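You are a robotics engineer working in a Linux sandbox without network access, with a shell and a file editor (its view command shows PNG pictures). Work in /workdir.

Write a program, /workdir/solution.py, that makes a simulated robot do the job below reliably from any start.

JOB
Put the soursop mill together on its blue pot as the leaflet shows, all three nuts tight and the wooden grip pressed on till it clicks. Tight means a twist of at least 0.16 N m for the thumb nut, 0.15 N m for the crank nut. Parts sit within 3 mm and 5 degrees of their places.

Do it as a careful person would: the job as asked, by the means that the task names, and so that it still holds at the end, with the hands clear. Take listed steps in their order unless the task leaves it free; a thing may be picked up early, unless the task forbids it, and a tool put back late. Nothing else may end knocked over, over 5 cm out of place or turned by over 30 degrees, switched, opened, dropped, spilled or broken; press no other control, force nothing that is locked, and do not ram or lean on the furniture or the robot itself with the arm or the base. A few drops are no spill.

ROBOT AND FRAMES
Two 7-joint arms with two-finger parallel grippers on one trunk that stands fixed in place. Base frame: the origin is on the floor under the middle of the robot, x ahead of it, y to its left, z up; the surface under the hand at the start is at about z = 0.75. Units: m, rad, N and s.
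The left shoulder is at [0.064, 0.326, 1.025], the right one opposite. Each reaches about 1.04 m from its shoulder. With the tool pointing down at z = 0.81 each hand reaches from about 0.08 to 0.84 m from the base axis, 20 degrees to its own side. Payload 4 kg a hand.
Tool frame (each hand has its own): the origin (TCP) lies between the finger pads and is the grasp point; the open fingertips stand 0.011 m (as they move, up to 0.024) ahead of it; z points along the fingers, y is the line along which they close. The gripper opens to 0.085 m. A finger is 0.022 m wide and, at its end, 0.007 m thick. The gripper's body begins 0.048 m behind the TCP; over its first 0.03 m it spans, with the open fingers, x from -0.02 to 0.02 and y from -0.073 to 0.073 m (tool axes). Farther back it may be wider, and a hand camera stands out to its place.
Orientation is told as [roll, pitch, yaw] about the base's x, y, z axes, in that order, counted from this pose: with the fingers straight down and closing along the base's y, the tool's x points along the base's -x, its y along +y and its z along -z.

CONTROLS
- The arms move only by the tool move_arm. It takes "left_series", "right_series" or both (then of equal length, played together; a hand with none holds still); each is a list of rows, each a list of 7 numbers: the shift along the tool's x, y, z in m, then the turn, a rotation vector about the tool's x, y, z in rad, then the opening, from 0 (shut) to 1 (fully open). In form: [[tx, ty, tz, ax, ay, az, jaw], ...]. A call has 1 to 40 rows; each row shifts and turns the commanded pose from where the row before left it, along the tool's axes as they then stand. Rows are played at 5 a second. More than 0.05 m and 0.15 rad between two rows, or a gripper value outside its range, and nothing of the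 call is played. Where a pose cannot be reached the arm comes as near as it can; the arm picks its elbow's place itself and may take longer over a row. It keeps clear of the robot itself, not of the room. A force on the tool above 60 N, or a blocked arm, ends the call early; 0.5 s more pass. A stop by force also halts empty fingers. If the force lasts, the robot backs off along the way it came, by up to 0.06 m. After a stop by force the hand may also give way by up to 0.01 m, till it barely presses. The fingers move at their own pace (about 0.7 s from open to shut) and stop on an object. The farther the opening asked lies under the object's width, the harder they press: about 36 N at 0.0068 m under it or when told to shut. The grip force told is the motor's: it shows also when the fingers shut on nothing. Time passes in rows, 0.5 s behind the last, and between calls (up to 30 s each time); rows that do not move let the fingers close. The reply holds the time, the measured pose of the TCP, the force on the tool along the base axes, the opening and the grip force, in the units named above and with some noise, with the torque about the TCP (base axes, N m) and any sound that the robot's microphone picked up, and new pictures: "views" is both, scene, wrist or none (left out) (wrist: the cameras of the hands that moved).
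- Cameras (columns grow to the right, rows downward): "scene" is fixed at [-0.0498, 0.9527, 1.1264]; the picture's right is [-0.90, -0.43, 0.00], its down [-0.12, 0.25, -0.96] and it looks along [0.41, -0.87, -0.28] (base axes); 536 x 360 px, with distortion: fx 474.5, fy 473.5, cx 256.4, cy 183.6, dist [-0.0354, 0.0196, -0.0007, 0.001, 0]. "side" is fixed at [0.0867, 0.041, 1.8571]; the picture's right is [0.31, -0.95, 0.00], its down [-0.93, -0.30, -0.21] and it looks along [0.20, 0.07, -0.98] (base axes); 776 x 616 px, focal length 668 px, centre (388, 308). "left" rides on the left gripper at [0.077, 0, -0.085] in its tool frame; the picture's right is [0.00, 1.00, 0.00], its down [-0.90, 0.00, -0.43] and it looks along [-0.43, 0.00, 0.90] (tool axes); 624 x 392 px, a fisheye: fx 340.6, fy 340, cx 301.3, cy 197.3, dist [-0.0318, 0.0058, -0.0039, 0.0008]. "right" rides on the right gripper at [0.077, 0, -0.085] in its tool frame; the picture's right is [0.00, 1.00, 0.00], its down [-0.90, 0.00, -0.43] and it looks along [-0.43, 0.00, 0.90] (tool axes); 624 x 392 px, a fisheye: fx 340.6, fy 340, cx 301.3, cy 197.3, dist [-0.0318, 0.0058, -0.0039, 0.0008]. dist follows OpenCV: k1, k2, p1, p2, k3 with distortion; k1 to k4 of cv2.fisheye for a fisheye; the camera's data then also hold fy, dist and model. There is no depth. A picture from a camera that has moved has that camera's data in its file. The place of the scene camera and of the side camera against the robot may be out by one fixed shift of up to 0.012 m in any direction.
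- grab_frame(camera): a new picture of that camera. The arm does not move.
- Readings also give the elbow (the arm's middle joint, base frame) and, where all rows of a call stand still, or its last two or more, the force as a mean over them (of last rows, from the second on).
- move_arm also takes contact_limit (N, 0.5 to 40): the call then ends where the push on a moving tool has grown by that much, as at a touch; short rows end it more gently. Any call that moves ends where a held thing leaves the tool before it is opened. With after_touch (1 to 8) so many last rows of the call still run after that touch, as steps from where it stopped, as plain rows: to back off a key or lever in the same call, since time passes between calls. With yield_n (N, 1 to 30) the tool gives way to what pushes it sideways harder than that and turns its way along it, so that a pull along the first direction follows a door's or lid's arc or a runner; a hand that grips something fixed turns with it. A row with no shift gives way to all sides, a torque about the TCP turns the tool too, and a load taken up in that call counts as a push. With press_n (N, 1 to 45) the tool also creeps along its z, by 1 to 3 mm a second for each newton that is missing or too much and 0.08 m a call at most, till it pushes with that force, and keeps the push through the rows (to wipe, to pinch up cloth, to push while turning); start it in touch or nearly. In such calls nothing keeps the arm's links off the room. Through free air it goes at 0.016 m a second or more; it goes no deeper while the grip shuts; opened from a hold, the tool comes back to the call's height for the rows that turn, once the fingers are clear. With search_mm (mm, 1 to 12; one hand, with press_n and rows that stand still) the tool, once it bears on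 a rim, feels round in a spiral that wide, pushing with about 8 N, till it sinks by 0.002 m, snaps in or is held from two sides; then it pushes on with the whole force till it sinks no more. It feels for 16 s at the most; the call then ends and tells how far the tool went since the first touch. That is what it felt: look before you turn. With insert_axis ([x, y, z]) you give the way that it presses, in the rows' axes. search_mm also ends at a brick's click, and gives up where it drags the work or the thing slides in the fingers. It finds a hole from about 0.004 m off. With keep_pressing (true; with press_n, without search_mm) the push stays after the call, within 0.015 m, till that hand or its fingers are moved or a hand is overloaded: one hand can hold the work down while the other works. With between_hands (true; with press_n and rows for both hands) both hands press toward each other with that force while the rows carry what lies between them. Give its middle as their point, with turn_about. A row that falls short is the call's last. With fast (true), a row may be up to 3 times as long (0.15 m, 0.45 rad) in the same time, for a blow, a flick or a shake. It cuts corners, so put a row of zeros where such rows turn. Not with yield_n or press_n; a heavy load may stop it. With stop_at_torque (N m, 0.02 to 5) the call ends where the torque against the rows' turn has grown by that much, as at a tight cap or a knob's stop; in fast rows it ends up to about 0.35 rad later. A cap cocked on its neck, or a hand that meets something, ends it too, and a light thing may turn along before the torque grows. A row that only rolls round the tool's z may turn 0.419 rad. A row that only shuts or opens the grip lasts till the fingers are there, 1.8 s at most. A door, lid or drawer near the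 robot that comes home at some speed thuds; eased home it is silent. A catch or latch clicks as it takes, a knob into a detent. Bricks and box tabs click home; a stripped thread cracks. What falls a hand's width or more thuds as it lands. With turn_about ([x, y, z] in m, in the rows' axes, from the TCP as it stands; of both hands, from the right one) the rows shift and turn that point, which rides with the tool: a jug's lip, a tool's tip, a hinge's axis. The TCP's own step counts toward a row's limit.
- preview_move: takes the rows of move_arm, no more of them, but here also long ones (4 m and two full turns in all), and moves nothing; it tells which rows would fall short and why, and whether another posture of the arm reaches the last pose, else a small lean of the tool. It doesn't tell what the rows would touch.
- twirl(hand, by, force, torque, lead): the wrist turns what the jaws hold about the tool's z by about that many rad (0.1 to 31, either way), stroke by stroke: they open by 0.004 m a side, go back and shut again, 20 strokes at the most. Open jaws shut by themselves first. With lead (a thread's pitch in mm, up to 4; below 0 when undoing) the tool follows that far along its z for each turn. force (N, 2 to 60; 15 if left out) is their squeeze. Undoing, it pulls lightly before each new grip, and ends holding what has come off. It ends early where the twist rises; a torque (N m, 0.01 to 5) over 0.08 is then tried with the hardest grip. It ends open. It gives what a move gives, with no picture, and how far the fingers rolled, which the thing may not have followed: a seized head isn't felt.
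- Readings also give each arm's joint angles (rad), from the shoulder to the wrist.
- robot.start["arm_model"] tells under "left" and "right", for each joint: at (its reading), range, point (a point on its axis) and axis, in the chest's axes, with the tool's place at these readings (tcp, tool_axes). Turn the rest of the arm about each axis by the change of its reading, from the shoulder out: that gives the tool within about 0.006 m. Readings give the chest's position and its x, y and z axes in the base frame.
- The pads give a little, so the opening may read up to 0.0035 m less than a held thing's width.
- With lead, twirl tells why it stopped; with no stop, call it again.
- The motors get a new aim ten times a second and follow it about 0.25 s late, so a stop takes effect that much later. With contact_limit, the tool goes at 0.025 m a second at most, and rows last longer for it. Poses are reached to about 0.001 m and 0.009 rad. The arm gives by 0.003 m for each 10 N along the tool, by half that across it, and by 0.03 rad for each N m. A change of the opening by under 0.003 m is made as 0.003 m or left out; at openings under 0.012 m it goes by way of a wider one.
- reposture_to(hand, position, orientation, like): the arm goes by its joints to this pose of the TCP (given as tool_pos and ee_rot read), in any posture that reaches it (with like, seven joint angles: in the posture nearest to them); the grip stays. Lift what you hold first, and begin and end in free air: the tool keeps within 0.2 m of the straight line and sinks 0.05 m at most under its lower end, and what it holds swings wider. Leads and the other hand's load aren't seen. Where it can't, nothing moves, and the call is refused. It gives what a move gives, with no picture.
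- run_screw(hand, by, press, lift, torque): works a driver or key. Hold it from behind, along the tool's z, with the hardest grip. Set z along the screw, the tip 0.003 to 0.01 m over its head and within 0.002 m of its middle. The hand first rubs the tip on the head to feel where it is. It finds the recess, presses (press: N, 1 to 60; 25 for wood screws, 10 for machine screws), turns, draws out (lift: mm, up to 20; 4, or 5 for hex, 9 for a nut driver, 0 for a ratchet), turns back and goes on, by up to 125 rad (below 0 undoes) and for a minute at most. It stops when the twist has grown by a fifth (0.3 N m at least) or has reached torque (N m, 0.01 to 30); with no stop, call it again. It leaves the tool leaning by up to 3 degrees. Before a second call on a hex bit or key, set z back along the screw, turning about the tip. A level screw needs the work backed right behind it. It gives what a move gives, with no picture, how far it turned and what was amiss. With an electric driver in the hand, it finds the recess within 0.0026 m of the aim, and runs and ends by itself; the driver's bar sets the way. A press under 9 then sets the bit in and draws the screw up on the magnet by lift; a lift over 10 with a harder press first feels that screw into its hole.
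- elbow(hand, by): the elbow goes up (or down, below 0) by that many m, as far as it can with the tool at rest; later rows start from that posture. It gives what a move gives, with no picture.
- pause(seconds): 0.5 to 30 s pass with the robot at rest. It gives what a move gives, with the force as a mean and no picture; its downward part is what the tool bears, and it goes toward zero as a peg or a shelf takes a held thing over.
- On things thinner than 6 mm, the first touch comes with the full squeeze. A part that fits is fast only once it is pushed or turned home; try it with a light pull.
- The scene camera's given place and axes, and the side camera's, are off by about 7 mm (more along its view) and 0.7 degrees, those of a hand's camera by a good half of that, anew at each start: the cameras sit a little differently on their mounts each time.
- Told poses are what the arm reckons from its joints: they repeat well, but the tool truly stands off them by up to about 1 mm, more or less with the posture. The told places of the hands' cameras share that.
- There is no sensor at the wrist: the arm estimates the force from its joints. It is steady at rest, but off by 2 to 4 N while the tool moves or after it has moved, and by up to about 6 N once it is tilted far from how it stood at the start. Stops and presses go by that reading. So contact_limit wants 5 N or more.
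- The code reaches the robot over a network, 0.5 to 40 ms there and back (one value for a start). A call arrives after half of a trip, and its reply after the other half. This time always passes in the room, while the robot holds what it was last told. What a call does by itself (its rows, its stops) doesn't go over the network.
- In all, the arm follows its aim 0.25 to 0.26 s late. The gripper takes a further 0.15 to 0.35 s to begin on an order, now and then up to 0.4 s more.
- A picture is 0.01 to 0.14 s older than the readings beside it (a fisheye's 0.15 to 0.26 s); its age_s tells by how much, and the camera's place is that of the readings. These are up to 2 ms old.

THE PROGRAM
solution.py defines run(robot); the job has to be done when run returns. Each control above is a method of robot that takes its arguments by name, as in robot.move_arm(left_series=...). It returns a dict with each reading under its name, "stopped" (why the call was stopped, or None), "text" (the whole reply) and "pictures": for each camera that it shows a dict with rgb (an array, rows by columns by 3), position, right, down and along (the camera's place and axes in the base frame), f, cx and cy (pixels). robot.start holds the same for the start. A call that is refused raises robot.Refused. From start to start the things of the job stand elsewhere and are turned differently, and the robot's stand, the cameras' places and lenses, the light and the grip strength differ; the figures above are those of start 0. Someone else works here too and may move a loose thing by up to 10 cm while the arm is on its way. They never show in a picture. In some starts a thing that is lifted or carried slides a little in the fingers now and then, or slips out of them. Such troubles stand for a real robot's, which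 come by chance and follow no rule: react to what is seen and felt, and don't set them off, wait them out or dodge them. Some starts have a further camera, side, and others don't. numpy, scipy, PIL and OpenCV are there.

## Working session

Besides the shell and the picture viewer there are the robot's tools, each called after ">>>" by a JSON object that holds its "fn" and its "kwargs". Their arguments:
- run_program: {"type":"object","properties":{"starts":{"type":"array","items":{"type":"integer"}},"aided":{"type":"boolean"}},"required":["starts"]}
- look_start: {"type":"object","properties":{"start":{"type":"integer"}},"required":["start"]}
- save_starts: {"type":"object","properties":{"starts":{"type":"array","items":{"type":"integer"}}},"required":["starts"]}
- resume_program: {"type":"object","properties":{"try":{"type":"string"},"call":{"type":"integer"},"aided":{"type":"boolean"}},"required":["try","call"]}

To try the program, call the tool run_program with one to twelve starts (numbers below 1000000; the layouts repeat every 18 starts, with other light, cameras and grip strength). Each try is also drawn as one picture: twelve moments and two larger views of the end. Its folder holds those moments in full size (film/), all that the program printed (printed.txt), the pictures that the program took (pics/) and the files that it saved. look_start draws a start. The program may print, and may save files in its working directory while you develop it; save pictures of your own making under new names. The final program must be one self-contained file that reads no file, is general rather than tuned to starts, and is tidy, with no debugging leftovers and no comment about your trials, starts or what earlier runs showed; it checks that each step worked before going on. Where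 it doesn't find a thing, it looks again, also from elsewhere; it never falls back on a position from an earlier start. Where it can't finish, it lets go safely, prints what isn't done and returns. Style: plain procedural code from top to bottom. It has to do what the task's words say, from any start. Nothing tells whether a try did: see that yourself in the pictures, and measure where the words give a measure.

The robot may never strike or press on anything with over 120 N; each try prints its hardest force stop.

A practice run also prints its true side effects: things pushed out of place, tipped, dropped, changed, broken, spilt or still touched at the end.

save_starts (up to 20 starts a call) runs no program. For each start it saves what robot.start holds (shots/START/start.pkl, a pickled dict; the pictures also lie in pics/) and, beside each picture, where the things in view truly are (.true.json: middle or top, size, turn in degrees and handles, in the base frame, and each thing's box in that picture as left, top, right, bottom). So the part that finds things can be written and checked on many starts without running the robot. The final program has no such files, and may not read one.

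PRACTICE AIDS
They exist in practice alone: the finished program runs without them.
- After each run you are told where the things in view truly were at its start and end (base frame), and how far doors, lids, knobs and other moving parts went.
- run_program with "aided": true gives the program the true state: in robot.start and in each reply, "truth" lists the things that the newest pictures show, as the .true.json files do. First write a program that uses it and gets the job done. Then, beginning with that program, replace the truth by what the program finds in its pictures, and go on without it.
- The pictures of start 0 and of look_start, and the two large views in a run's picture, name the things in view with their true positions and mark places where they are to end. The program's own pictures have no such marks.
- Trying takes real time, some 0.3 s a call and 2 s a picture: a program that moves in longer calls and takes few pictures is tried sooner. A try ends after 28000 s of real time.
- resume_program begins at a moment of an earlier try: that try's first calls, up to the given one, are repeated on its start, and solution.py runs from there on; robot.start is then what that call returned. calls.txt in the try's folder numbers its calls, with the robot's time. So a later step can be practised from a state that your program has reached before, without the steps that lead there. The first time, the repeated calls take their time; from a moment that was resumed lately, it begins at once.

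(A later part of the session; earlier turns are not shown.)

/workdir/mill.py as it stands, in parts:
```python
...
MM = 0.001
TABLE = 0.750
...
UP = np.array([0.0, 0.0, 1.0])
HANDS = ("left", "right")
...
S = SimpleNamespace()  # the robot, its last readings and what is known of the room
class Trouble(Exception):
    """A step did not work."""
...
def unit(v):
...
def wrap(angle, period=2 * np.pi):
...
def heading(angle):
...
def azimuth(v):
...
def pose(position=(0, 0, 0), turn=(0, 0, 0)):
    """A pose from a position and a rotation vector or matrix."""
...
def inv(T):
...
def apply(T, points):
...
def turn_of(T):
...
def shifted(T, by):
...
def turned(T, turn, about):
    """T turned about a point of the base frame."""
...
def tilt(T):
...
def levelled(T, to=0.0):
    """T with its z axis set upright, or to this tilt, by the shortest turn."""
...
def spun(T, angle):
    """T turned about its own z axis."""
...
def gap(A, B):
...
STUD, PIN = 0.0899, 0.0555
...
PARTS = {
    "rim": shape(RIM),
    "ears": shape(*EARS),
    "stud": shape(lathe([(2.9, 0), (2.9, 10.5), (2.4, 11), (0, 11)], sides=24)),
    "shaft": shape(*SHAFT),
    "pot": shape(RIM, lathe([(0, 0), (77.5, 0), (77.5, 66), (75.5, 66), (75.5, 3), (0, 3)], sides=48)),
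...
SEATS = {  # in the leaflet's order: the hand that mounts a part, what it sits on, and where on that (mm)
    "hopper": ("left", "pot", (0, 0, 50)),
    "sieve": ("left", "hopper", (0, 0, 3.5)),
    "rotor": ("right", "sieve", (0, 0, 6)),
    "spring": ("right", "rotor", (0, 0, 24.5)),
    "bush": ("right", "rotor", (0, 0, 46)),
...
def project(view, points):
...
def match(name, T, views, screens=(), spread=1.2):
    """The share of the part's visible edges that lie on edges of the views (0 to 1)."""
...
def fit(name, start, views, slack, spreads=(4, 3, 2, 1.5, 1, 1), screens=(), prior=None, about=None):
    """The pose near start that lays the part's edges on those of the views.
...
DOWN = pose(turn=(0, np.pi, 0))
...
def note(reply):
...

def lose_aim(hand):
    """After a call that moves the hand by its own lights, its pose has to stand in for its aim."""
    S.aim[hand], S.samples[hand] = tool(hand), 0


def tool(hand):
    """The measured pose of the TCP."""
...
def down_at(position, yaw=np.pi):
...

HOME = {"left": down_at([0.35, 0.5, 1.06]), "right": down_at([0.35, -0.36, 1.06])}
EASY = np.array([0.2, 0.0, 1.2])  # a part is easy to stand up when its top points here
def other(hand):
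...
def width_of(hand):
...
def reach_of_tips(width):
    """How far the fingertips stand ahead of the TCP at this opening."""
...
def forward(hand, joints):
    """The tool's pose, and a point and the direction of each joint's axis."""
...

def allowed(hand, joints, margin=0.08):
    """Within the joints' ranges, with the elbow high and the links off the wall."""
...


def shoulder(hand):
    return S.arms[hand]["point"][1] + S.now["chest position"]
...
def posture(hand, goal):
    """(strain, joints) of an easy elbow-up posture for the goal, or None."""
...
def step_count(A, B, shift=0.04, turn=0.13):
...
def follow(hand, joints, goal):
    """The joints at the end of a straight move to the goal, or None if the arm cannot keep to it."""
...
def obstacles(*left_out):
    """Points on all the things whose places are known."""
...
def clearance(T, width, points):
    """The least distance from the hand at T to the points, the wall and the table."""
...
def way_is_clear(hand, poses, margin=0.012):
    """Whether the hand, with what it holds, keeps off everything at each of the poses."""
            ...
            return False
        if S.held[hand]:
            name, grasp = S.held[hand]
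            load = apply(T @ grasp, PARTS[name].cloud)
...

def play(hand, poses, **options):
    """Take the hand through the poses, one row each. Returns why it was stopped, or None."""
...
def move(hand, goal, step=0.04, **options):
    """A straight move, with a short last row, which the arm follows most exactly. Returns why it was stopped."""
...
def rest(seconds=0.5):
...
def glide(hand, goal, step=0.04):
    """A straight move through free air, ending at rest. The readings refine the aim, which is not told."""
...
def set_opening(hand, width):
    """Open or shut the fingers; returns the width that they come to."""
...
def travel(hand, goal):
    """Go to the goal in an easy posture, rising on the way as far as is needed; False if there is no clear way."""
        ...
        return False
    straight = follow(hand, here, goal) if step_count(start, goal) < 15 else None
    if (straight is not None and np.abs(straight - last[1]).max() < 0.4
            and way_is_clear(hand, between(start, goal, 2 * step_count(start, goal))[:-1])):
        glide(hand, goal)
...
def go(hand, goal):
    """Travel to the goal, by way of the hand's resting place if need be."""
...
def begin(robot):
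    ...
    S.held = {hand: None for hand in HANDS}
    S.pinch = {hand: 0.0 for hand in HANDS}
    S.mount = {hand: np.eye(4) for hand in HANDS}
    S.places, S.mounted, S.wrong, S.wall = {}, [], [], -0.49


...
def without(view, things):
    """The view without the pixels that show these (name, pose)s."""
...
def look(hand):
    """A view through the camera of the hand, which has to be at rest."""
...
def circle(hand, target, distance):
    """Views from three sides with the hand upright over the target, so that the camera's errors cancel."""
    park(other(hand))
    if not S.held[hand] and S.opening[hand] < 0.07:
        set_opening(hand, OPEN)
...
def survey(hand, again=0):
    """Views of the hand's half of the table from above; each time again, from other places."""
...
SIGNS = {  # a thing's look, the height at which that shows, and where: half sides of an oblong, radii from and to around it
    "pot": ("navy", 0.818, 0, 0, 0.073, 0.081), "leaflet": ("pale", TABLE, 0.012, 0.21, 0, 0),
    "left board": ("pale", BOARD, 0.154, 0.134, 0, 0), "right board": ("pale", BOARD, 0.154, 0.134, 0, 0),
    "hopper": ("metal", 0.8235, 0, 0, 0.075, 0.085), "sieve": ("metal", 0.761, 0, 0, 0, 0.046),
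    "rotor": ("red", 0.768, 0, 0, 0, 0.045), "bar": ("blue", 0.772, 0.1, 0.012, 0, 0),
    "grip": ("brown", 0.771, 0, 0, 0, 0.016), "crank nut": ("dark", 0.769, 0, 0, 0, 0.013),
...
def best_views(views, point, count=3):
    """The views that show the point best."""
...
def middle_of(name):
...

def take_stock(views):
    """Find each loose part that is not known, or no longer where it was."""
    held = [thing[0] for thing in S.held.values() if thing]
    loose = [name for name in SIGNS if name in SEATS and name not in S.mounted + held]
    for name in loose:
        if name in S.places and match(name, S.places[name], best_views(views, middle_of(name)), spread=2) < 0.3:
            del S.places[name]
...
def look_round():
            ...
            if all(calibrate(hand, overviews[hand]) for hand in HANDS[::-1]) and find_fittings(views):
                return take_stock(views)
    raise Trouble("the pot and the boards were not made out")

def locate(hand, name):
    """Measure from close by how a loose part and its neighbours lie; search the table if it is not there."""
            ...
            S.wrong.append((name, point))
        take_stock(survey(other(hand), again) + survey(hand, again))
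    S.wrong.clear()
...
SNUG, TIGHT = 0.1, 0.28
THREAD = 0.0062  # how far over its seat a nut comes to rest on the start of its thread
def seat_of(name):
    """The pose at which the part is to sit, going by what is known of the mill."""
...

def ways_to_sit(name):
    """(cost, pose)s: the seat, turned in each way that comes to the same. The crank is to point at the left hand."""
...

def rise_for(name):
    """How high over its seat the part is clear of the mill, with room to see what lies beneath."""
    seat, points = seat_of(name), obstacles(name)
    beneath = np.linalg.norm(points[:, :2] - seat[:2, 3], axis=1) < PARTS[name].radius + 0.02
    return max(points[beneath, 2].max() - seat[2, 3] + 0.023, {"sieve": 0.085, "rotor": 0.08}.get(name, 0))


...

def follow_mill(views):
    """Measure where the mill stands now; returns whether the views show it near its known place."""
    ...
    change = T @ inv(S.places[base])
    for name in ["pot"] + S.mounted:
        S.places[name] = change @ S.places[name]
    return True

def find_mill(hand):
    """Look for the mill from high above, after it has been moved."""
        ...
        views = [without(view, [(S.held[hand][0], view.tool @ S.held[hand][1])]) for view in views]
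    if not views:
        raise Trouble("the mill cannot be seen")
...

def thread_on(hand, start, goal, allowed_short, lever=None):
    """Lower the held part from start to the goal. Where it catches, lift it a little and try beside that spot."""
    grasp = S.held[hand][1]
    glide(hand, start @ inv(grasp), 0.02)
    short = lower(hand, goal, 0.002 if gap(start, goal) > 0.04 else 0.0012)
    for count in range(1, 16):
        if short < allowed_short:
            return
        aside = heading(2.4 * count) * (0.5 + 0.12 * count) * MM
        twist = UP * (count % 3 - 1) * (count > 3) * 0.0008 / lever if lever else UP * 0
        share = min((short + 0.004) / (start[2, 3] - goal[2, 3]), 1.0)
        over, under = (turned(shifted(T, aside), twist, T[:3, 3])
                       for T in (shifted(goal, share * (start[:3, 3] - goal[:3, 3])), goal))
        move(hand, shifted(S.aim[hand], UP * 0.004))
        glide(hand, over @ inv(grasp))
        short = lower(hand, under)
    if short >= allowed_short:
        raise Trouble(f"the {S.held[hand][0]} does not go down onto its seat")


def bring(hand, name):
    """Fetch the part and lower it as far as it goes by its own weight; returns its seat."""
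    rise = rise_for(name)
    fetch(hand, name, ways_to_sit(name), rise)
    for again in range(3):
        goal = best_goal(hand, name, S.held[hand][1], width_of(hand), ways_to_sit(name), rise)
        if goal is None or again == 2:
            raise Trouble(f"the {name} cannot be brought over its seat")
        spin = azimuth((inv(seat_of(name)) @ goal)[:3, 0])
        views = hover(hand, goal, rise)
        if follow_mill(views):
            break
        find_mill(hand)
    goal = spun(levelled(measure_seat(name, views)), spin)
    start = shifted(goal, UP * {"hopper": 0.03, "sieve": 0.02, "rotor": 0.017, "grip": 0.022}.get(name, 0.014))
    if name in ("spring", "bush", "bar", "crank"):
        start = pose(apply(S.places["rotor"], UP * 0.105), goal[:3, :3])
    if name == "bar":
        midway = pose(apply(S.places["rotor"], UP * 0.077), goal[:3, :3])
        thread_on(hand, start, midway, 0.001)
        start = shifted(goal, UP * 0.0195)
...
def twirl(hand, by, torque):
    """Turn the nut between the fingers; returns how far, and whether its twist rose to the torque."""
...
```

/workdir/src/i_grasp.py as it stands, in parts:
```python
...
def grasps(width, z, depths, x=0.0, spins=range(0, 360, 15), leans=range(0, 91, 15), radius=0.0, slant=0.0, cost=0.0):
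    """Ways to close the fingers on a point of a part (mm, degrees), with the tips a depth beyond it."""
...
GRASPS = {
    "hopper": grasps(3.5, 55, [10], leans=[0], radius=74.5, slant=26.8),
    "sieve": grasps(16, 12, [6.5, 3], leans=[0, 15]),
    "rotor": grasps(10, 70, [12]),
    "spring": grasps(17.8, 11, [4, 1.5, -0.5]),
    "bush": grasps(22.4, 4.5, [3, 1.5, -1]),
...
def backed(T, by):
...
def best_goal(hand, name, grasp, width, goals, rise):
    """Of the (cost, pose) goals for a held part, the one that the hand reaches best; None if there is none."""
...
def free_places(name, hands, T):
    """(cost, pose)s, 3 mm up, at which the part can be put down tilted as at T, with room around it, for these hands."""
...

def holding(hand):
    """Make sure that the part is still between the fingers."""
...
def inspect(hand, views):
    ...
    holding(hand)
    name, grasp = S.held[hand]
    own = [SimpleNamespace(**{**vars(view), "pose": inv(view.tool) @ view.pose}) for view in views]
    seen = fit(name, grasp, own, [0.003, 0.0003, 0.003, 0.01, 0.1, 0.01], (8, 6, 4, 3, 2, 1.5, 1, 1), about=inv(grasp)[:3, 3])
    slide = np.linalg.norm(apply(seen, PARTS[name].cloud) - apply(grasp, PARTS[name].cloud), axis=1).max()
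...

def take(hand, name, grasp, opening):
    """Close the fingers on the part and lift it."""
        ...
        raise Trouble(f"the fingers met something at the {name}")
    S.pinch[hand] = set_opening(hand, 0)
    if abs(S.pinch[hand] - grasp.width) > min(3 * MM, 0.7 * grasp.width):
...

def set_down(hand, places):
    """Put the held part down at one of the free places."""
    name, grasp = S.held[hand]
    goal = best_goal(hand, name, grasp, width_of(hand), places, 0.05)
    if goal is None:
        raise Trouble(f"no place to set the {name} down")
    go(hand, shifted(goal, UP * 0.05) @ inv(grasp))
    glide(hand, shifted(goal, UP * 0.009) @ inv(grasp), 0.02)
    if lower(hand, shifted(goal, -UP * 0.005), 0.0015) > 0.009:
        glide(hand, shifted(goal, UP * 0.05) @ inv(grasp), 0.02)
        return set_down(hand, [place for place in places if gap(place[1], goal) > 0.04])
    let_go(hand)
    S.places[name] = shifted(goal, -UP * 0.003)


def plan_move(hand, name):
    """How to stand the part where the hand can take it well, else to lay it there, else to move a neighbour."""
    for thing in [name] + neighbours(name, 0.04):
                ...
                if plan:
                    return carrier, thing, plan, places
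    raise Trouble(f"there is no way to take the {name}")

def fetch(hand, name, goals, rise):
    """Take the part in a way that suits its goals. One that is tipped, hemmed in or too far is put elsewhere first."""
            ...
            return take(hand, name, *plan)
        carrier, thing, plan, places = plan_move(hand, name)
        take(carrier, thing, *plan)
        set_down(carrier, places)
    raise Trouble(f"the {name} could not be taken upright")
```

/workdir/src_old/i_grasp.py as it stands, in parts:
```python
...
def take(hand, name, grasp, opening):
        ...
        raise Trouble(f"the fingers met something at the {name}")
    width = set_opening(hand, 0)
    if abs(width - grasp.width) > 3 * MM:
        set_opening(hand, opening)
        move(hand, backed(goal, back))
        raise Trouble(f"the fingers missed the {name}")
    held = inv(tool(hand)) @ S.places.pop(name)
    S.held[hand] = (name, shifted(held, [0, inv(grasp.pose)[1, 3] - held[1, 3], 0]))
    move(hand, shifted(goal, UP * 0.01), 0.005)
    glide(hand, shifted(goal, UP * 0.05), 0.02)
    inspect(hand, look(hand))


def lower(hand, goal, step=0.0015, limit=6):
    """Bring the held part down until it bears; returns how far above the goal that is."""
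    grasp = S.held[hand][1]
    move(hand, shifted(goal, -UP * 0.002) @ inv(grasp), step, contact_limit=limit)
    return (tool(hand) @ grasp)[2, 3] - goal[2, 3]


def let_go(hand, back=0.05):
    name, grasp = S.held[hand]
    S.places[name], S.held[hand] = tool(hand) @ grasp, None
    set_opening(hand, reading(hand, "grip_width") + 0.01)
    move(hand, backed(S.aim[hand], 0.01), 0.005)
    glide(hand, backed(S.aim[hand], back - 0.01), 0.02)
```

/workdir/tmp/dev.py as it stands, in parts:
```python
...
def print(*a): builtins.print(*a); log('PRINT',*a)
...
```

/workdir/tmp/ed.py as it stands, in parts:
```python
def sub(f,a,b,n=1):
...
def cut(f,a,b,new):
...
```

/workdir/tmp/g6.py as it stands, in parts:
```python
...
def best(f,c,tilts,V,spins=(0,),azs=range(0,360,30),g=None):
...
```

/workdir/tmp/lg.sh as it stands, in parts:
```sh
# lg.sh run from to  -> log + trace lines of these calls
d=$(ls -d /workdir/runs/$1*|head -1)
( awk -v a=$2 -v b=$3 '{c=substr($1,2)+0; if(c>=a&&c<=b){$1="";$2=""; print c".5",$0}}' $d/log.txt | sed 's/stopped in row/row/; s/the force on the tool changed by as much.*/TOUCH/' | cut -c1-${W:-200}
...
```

```bash
cd /workdir
PYTHONPATH=tmp python3 - <<'E'
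from ed import *
# ---- arms
sub('f','HOME = {"left": down_at([0.35, 0.5, 1.06]), "right": down_at([0.35, -0.36, 1.06])}','HOME = {"left": down_at([0.36, 0.5, 1.15]), "right": down_at([0.36, -0.36, 1.15])}')
cut('f','def allowed(','def shoulder(','''def links(points):
    """Points along the arm, given those of its joints."""
    return np.vstack([np.linspace(points[1], points[3], 8), np.linspace(points[3], points[5], 6), points[6]])


def allowed(hand, joints, margin=0.08):
    """Within the joints' ranges, with the elbow high, and the links off the wall, the trunk and the resting arm."""
    low, high = S.arms[hand]["range"].T
    if joints is None or (joints < low + margin).any() or (joints > high - margin).any():
        return False
    points = forward(hand, joints)[1]
    return (points[3:, 1].min() > S.wall + 0.075 and points[3:6, 2].min() > TABLE + 0.15 and points[5, 0] > 0.15
            and np.linalg.norm(links(points)[:, None] - S.resting[other(hand)], axis=2).min() > 0.09 + margin)


''')
sub('f','''    S.places, S.mounted, S.wrong, S.wall = {}, [], [], -0.49
''','''    S.places, S.mounted, S.fast, S.wrong, S.before, S.wall = {}, [], [], [], {}, -0.49
    S.resting = {hand: np.zeros((1, 3)) for hand in HANDS}
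    S.resting = {hand: links(forward(hand, posture(hand, HOME[hand])[1])[1]) for hand in HANDS}
''')
sub('f','''    S.pinch = {hand: 0.0 for hand in HANDS}
''','')
sub('f','''            name, grasp = S.held[hand]
            load = apply(T @ grasp, PARTS[name].cloud)
''','''            load = apply(T @ S.held[hand].pose, PARTS[S.held[hand].name].cloud)
''')
sub('f','''def play(hand''','''def check_load(hand):
    """Make sure that what the hand has taken is still between its fingers."""
    load = S.held[hand]
    if load and width_of(hand) < max(0.5 * load.width, 0.001):
        S.held[hand] = None
        raise Trouble(f"the {load.name} slipped out of the fingers")


def play(hand''')
sub('f','''            lose_aim(hand)
        if reply["stopped"]:
            return''','''            lose_aim(hand)
        check_load(hand)
        if reply["stopped"]:
            return''')
sub('f','''    lose_aim(hand)
    if reply["stopped"]:
        raise''','''    lose_aim(hand)
    check_load(hand)
    if reply["stopped"]:
        raise''')
sub('f','''if step_count(start, goal) < 15 else None''','''if step_count(start, goal) < 15 or gap(start, goal) < 0.1 else None''')
sub('f','''(straight is not None and np.abs(straight - last[1]).max() < 0.4
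''','''(straight is not None and np.abs(straight - last[1]).max() < 0.5
''')
# ---- looking
sub('h','held = [thing[0] for thing in S.held.values() if thing]\n    loose = [name for name in SIGNS if name in SEATS and name not in S.mounted + held]','loose = sorted((name for name in SIGNS if name in SEATS and name not in S.mounted), key=lambda name: name != wanted)')
sub('h','''def take_stock(views):
    """Find each loose part that is not known, or no longer where it was."""''','''def take_stock(views, wanted=None, afresh=False):
    """Find each loose part, the wanted one first, that is not known or no longer where it was."""''')
sub('h','''        if name in S.places and match(name, S.places[name], best_views(views, middle_of(name)), spread=2) < 0.3:''','''        if name in S.places and (afresh and PARTS[name].radius < 0.045
                                 or match(name, S.places[name], best_views(views, middle_of(name)), spread=2) < 0.3):''')
sub('h','take_stock(survey(other(hand), again) + survey(hand, again))','take_stock(survey(other(hand), again) + survey(hand, again), name, again > 0)')
# ---- grasping
cut('i','def holding(','def take(','''def seen_in_hand(name, start, view):
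    """How the view shows the part to sit in the fingers, how well that fits, and how many pixels it is from start."""
    own = SimpleNamespace(**{**vars(view), "pose": inv(view.tool) @ view.pose})
    seen = fit(name, start, [own], [0.003, 0.0005, 0.003, 0.01, 0.1, 0.01], (8, 6, 4, 3, 2, 1.5, 1, 1), about=inv(start)[:3, 3])
    here, there = (project(own, apply(T, PARTS[name].cloud)) for T in (seen, start))
    return seen, match(name, seen, [own]), np.linalg.norm(here - there, axis=1).max()


def inspect(hand, view):
    """Allow for a slide of the held part since it was last seen; returns whether it still sits well."""
    load = S.held[hand]
    seen, score, pixels = seen_in_hand(load.name, load.seen, view)
    if pixels > 4:
        load.pose, load.seen = seen @ inv(load.seen) @ load.pose, seen
    return score > 0.25 and pixels < 25


''')
cut('i','    S.pinch[hand] = set_opening(hand, 0)','def set_down(','''    width = set_opening(hand, 0)
    if abs(width - grasp.width) > min(3 * MM, 0.7 * grasp.width):
        raise Trouble(f"the fingers missed the {name}")
    held = inv(tool(hand)) @ S.places.pop(name)
    held[1, 3] = inv(grasp.pose)[1, 3]
    S.held[hand] = SimpleNamespace(name=name, pose=held, width=width, seen=seen_in_hand(name, held, look(hand))[0])
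    below = obstacles()
    below = below[np.linalg.norm(below[:, :2] - T[:2, 3], axis=1) < PARTS[name].radius]
    rise = max(0.05, below[:, 2].max(initial=0) - T[2, 3] + 0.02)
    play(hand, [shifted(goal, UP * up) for up in (0.002, 0.005, 0.01, 0.016)])
    glide(hand, shifted(goal, UP * rise), 0.02)


def carrying(hand, T):
    """The tool's pose at which the held part is at T."""
    return T @ inv(S.held[hand].pose)


def lower(hand, goal, step=0.0015, limit=6):
    """Bring the held part down until it bears; returns how far above the goal that is."""
    move(hand, carrying(hand, shifted(goal, -UP * 0.002)), step, contact_limit=limit)
    return (tool(hand) @ S.held[hand].pose)[2, 3] - goal[2, 3]


def let_go(hand):
    load, S.held[hand] = S.held[hand], None
    S.places[load.name] = tool(hand) @ load.pose
    set_opening(hand, load.width + 0.01)
    move(hand, backed(S.aim[hand], 0.01), 0.005)
    glide(hand, backed(S.aim[hand], 0.04), 0.02)


''')
cut('i','def set_down(','def plan_move(','''def set_down(hand, places):
    """Put the held part down at one of the free places."""
    load = S.held[hand]
    goal = best_goal(hand, load.name, load.pose, load.width, places, 0.05)
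    if goal is None:
        raise Trouble(f"no place to set the {load.name} down")
    go(hand, carrying(hand, shifted(goal, UP * 0.05)))
    inspect(hand, look(hand))
    glide(hand, carrying(hand, shifted(goal, UP * 0.016)), 0.015)
    lower(hand, shifted(goal, -UP * 0.008), 0.002)
    let_go(hand)
    S.places[load.name] = shifted(goal, -UP * 0.003)


''')
sub('i','''def plan_move(hand, name):
    """How to stand the part where the hand can take it well, else to lay it there, else to move a neighbour."""''','''def rearrange(hand, name):
    """Stand the part where the hand can take it well, else lay it there, else move a neighbour."""''')
sub('i','''                    return carrier, thing, plan, places
''','''                    take(carrier, thing, *plan)
                    return set_down(carrier, places)
''')
cut('i','        carrier, thing, plan, places = plan_move','    raise Trouble(f"the {name} could not be taken','        rearrange(hand, name)\n')
open('/workdir/src/i_grasp.py','a').write('''def secure_round_parts():
    """Stand up the round parts that lie on their sides, before anything sets them rolling."""
    for name in ("grip", "spring") * 3:
        if name in S.places and tilt(S.places[name]) > 1:
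            locate("right", name)
            if tilt(S.places[name]) > 1:
                rearrange("right", name)


''')
# ---- steps
cut('j','def ways_to_sit(','def rise_for(','''def ways_to_sit(name, seat):
    """(cost, pose)s: the seat, turned in each way that comes to the same. The crank is to point at the left hand."""
    count = 2 if name in ("hopper", "rotor", "bar", "crank") else 24
    ways = [spun(seat, angle) for angle in np.arange(count) * 2 * np.pi / count]
    return [(0.0, T) for T in ways if name != "crank" or T[1, 0] > 0]


''')
sub('j','''def rise_for(name):
    """How high over its seat the part is clear of the mill, with room to see what lies beneath."""
    seat, points = seat_of(name), obstacles(name)
    beneath = np.linalg.norm(points[:, :2] - seat[:2, 3], axis=1) < PARTS[name].radius + 0.02
    return max(points[beneath, 2].max() - seat[2, 3] + 0.023, {"sieve": 0.085, "rotor": 0.08}.get(name, 0))
''','''def rise_for(name, seat):
    """How high over its seat the part is clear of the mill."""
    points = obstacles(name)
    beneath = np.linalg.norm(points[:, :2] - seat[:2, 3], axis=1) < max(PARTS[name].radius + 0.02, 0.085 * (seat[2, 3] < 0.86))
    return points[beneath, 2].max() - seat[2, 3] + 0.02
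''')
cut('j','def follow_mill(','def find_mill(','''def best_spin(name, T, views, hiding, most=24):
    """T, turned about its own z axis by up to so many degrees, as suits the views best."""
    return max((spun(T, angle) for angle in np.radians(np.arange(-most, most + 1, 2))),
               key=lambda T: match(name, T, views, hiding, 2.5))


def move_mill(change):
    for name in ["pot"] + S.mounted:
        S.places[name] = change @ S.places[name]


def follow_mill(views):
    """Measure where the mill stands now; returns whether the views show it near its known place."""
    base, sight = ("hopper", "hopper") if S.mounted else ("pot", "rim")
    T = fit(sight, S.places[base], views, [0.005, 0.005, 0.0002, 0.001, 0.001, 0.01], (12, 10, 8, 6, 5, 4, 3, 2, 1.5, 1),
            screens(base))
    if match(sight, T, views, screens(base)) < 0.22:
        return False
    move_mill(T @ inv(S.places[base]))
    if S.mounted:
        base, sight = ("bar", "bar") if "bar" in S.mounted else ("hopper", "ears")
        T = fit(sight, best_spin(sight, S.places[base], views, screens(base)), views, [0.0002] * 5 + [0.03], screens=screens(base))
        change = turned(np.eye(4), UP * turn_of(T @ inv(S.places[base]))[2], S.places["hopper"][:3, 3])
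        move_mill(change)
    return True


''')
cut('j','''    if S.held[hand]:
        views = [without''','    if not views','')
cut('j','''    for name in ["pot"] + S.mounted:
        S.places[name] = T @ inv(old)''','def thread_on(','''    move_mill(T @ inv(old))


def view_seat(hand, name):
    """Views from three sides of where the part is to sit."""
    for again in range(3):
        point = seat_of(name)[:3, 3]
        views = circle(hand, np.r_[point[:2], max(point[2], 0.845)], 0.2 if point[2] < 0.87 else 0.16)
        if len(views) > 1 and follow_mill(views) and np.linalg.norm(seat_of(name)[:3, 3] - point) < 0.015:
            return views
        find_mill(hand)
    raise Trouble(f"the seat of the {name} was not made out")


def measure_seat(name, views):
    """Fit the very thing that the part is to go onto; returns the seat."""
    if name == "rotor":
        S.places["sieve"] = fit("sieve", S.places["sieve"], views, [0.002, 0.002, 0.0003, 0.002, 0.002, 0.001],
                                screens=screens("sieve"))
    if name == "crank":
        S.places["rotor"] = fit("rotor", best_spin("rotor", S.places["rotor"], views, screens("rotor"), 88), views,
                                [0.001, 0.001, 0.0003, 0.01, 0.01, 0.05], screens=screens("rotor"))
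    if name in ("spring", "bush", "bar", "crank"):
        S.places["rotor"] = fit("shaft", S.places["rotor"], views, [0.001, 0.001, 0.0003, 0.02, 0.02, 0.01],
                                (6, 4, 3, 2, 1.5, 1, 1), screens("rotor"), about=UP * 0.015)
    if name == "bar":
        S.places["hopper"] = fit("ears", S.places["hopper"], views, [0.001, 0.001, 0.0003, 0.001, 0.001, 0.02], screens=screens())
    if name in ("crank nut", "grip"):
        S.places["crank"] = fit("crank", best_spin("crank", S.places["crank"], views, screens("crank"), 40), views,
                                [0.001, 0.001, 0.001, 0.02, 0.05, 0.05], (6, 4, 3, 2, 1.5, 1, 1), screens("crank"), about=(0, 0, 0))
    if "thumb nut" in name:
        return fit("stud", seat_of(name), views, [0.0015, 0.0015, 0.0002, 0.001, 0.001, 0.001], (8, 6, 4, 3, 2, 1.5, 1, 1))
    return seat_of(name)


def seen_on_seat(name, seat, views):
    """(match, pose) of the part on its seat or, if it has to be driven home, a little over that."""
    slack = [0.002, 0.002, 0.002, 0.04, 0.08 if name == "crank" else 0.04, 0.03]
    starts = [shifted(seat, UP * up) for up in ((0, 0.005, 0.01) if "nut" in name or name == "grip" else (0,))]
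    if name in ("hopper", "rotor", "crank"):
        starts = [best_spin(name, seat, views, screens(), 180 if name == "crank" else 90)]
    found = [fit(name, T, views, slack, (8, 6, 4, 3, 2, 1.5, 1, 1), screens(), about=(0, 0, 0)) for T in starts]
    return max(((match(name, T, views, screens()), T) for T in found), key=lambda x: x[0])


''')
cut('j','def thread_on(',None,'''def thread_on(hand, start, goal, allowed_short, lever=None):
    """Lower the held part from start to the goal. Where it catches, lift it a little and try beside that spot."""
    glide(hand, carrying(hand, start), 0.02)
    short = lower(hand, goal, 0.002 if gap(start, goal) > 0.04 else 0.0012)
    for count in range(1, 16):
        if short < allowed_short:
            return
        aside = heading(2.4 * count) * (0.5 + 0.12 * count) * MM
        twist = UP * (count % 3 - 1) * (count > 3) * 0.0008 / lever if lever else UP * 0
        share = min((short + 0.004) / (start[2, 3] - goal[2, 3]), 1.0)
        over, under = (turned(shifted(T, aside), twist, T[:3, 3])
                       for T in (shifted(goal, share * (start[:3, 3] - goal[:3, 3])), goal))
        move(hand, shifted(S.aim[hand], UP * 0.004))
        glide(hand, carrying(hand, over))
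        short = lower(hand, under)
    if short >= allowed_short:
        raise Trouble(f"the {S.held[hand].name} does not go down onto its seat")


def bring(hand, name, seat):
    """Fetch the part and lower it as far as it goes by its own weight."""
    rise, ways = rise_for(name, seat), ways_to_sit(name, seat)
    fetch(hand, name, ways, rise)
    load = S.held[hand]
    goal = best_goal(hand, name, load.pose, load.width, ways, rise - 0.002)
    if goal is None:
        raise Trouble(f"the {name} cannot be brought over its seat")
    go(hand, carrying(hand, shifted(goal, UP * rise)))
    view = look(hand)
    if not inspect(hand, view):
        raise Trouble(f"the {name} has slid in the fingers")
    base, sight = ("hopper", "hopper") if S.mounted else ("pot", "rim")
    if match(sight, S.places[base], [without(view, [(name, view.tool @ load.pose)])], screens(base), 2.5) < 0.2:
        raise Trouble("the mill has been moved")
    start = shifted(goal, UP * {"hopper": 0.03, "sieve": 0.02, "rotor": 0.017, "grip": 0.022}.get(name, 0.014))
    if name in ("spring", "bush", "bar", "crank"):
        start = pose(apply(S.places["rotor"], UP * 0.105), goal[:3, :3])
    if name == "bar":
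        midway = pose(apply(S.places["rotor"], UP * 0.077), goal[:3, :3])
        thread_on(hand, start, midway, 0.001)
        start = shifted(goal, UP * 0.0195)
    allowed_short = {"hopper": 0.008, "sieve": 0.005, "grip": 0.0175}.get(name, THREAD + 0.0022 if "nut" in name else 0.003)
    thread_on(hand, start, goal, allowed_short, {"bar": STUD, "crank": 0.01}.get(name))


def upright_at(hand, position):
    """The tool's pose with the fingers straight down at the position, and no other turn."""
    return down_at(position, azimuth(-tool(hand)[:3, 0]))


def straddle(hand, name):
    """Set the open fingers upright round a nut that stands on its thread."""
    nut = S.places[name][:3, 3]
    grasp = max(GRASPS[name], key=lambda grasp: -grasp.pose[2, 2] - grasp.cost)
    set_opening(hand, grasp.width + 0.014)
    go(hand, down_at(nut + UP * (grasp.pose[2, 3] + 0.035)))
    if move(hand, down_at(nut + UP * grasp.pose[2, 3]), 0.004, contact_limit=8):
        raise Trouble(f"the fingers met something at the {name}")


def screw_down(hand, name, seat):
    """Run the nut between the fingers down its thread and tighten it."""
    height = tool(hand)[2, 3]
    lowest, torque = height - (S.places[name][2, 3] - seat[2, 3]) - 0.0005, SNUG
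    for _ in range(12):
        reply = note(S.robot.twirl(hand=hand, by=15 if torque == SNUG else 0.4, lead=1.0, torque=torque))
        lose_aim(hand)
        S.opening[hand], stopped = width_of(hand), reply["stopped"] or ""
        if "nothing" in stopped:
            del S.places[name]
            raise Trouble(f"the {name} fell off its thread")
        height = max(height - reply["fingers rolled"] / (2 * np.pi) * MM, lowest)
        glide(hand, upright_at(hand, [*tool(hand)[:2, 3], height]))
        if torque == TIGHT and "torque asked for" in stopped:
            S.fast.append(name)
            return glide(hand, backed(S.aim[hand], 0.04), 0.02)
        torque = TIGHT if stopped else torque
    raise Trouble(f"the {name} does not come tight")


def fence_crank(hand):
    """Set the fingers loosely round the crank's pin, so that the rotor cannot turn, with the crank along the bar."""
    crank, options = S.places["crank"], []
    set_opening(hand, 0.03)
    points = obstacles("crank")
    askew = wrap(azimuth(S.places["bar"][:3, 0]) - azimuth(crank[:3, 0]), np.pi)
    pin = apply(crank, [PIN, 0, 0.024])
    for grasp in grasps(8, 0, [4], leans=[55, 65]):
        T = pose(pin, levelled(crank)[:3, :3]) @ grasp.pose
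        inward = -unit(T[:2, 2]) @ crank[:2, 0]
        before = inward > 0.8 and clearance(T, 0.03, points) > 0.004 and posture(hand, backed(T, 0.07))
        if before and way_is_clear(hand, [backed(T, 0.07)]) and follow(hand, before[1], T) is not None:
            options.append((before[0] - 3 * inward - T[2, 2] + 2 * T[2, 0], T))
    if not options:
        raise Trouble("the crank cannot be held")
    T = min(options, key=lambda option: option[0])[1]
    go(hand, backed(T, 0.07))
    glide(hand, backed(T, 0.02))
    if move(hand, T, 0.004, contact_limit=8) and gap(tool(hand), T) > 0.003:
        raise Trouble("the fingers met something at the crank")
    set_opening(hand, 0.012)
    play(hand, [turned(T, UP * angle, crank[:3, 3]) for angle in np.linspace(0, askew + 0.03, 8)[1:]])
    S.places["crank"] = turned(crank, UP * askew, crank[:3, 3])
    S.places["rotor"] = turned(S.places["rotor"], UP * askew, crank[:3, 3])


def tighten(hand, name, seat):
    """Tighten a nut that is held on its thread, or stands on it."""
    load = S.held[hand]
    if load and (np.linalg.norm(load.pose[:2, 3]) > 0.0015 or tilt(load.pose) < np.pi - 0.04):
        let_go(hand)
    elif load:
        S.held[hand], S.places[name] = None, tool(hand) @ load.pose
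    if not load or S.opening[hand] > 0:
        straddle(hand, name)
    if name == "crank nut":
        fence_crank(other(hand))
    screw_down(hand, name, seat)
    if name == "crank nut":
        set_opening(other(hand), 0.03)
        glide(other(hand), backed(S.aim[other(hand)], 0.07), 0.02)


def press_down(hand, depth):
    """Press straight down, harder and harder, until something clicks."""
    goal = shifted(tool(hand), -UP * depth)
    for limit in (12, 12, 12, 12):
        move(hand, goal, 0.002, contact_limit=limit)
        if "click" in S.now["text"]:
            return True
    return False


def press_grip(hand, seat):
    """Press the grip home on its pin: in the fingers if it is held, else with their tips."""
    if S.held[hand]:
        clicked = press_down(hand, (tool(hand) @ S.held[hand].pose)[2, 3] - seat[2, 3] + 0.02)
        let_go(hand)
    else:
        set_opening(hand, 0)
        top = apply(S.places["grip"], UP * 0.042)
        for lean in (0, 0.15, 0.3):
            T = pose(top, UP * (azimuth(top - shoulder(hand)) + np.pi)) @ DOWN @ pose(turn=(0, -lean, 0)) @ pose(-UP * reach_of_tips(0))
            if travel(hand, shifted(T, UP * 0.018)):
                break
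        else:
            raise Trouble("the grip cannot be reached")
        clicked = press_down(hand, top[2] - seat[2, 3])
        glide(hand, shifted(T, UP * 0.02), 0.01)
    if clicked:
        S.fast.append("grip")


def advance(name):
    """Look at the part's seat and do what is still lacking there; returns whether nothing was."""
    hand = SEATS[name][0]
    views = view_seat(hand, name)
    seat = measure_seat(name, views)
    score, T = seen_on_seat(name, seat, views)
    empty = S.before.setdefault(name, SimpleNamespace(score=score, views=views))
    aside, above = np.linalg.norm(T[:2, 3] - seat[:2, 3]), T[2, 3] - seat[2, 3]
    there = score > max(0.25, empty.score + 0.1) and aside < 0.003 and tilt(T) < np.radians(12 if name == "crank" else 7)
    fastened = "nut" in name or name == "grip"
    if there:
        S.places[name] = T
        if abs(above) < 0.0025 and (name in S.fast or not fastened):
            return True
    if not (there and fastened):
        bring(hand, name, seat)
    if "nut" in name:
        tighten(hand, name, seat)
    elif name == "grip":
        press_grip(hand, seat)
    else:
        let_go(hand)
    return False


def withdraw():
    """Bring both hands into free air, and set down what they still hold."""
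    for hand in HANDS[::-1]:
        rest()
        lose_aim(hand)
        load = S.held[hand]
        if load:
            move(hand, shifted(S.aim[hand], UP * np.clip(0.94 - (tool(hand) @ load.pose)[2, 3], 0, 0.12)), 0.01)
            set_down(hand, free_places(load.name, [hand], levelled(tool(hand) @ load.pose)))
        elif not way_is_clear(hand, [tool(hand)]):
            set_opening(hand, width_of(hand) + 0.01)
            move(hand, backed(S.aim[hand], 0.06), 0.01)


def attempt(step, *arguments):
    """Do a step, after leaving behind what went wrong in the last; None if it goes wrong itself."""
    try:
        if S.troubled:
            withdraw()
        S.troubled = False
        return step(*arguments)
    except Trouble as trouble:
        print(f"Trouble: {trouble}.")
        S.troubled = True


def run(robot):
    begin(robot)
    if any(attempt(look_round) for _ in range(2)):
        any(attempt(secure_round_parts) for _ in range(4))
        for name in SEATS:
            if not any(attempt(advance, name) for _ in range(8)):
                break
            S.mounted.append(name)
    for hand in HANDS:
        attempt(park, hand)
    lacking = [name for name in SEATS if name not in S.mounted]
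    print(f"Not mounted: {', '.join(lacking)}." if lacking else "The mill is together.")
''')
sub('f','S.wall = {}, [], [], [], {}, -0.49','S.wall = {}, [], [], [], {}, -0.49\n    S.troubled = False')
sub('h','                return take_stock(views)\n','                take_stock(views)\n                return True\n')
sub('i','''                rearrange("right", name)
''','''                rearrange("right", name)
    return True
''')
sub('g','    if not S.held[hand] and S.opening[hand] < 0.07:','    if S.opening[hand] < 0.07:')
E
grep -n "S.pinch\|S.held\[hand\]\[" src/*.py
```

```text
(no output)
```

```bash
cd /workdir && ls && wc -l src/*.py && cat mk.sh build.py
```

```text
__pycache__
build.py
lib0.py
lib1.py
lib2.py
mill.py
mk.sh
pics
runs
shots
solution.py
src
src_old
start0
tmp
   95 src/a_head.py
  100 src/b_shape.py
   68 src/c_parts.py
   77 src/d_vision.py
   56 src/e_fit.py
  342 src/f_arm.py
   90 src/g_look.py
  311 src/h_find.py
  229 src/i_grasp.py
  335 src/j_steps.py
 1703 total
cd /workdir && cat tmp/dev.py "$@" > tmp/extra.py && python3 build.py tmp/extra.py && python3 -c "import solution"
import glob,sys
def text(): return ''.join(open(f).read() for f in sorted(glob.glob('/workdir/src/*.py'))).rstrip()+'\n'
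if __name__=='__main__':
    open('/workdir/mill.py','w').write(text())
    if len(sys.argv)>1: open('/workdir/solution.py','w').write(text()+(open(sys.argv[1]).read() if sys.argv[1]!='final' else ''))
```

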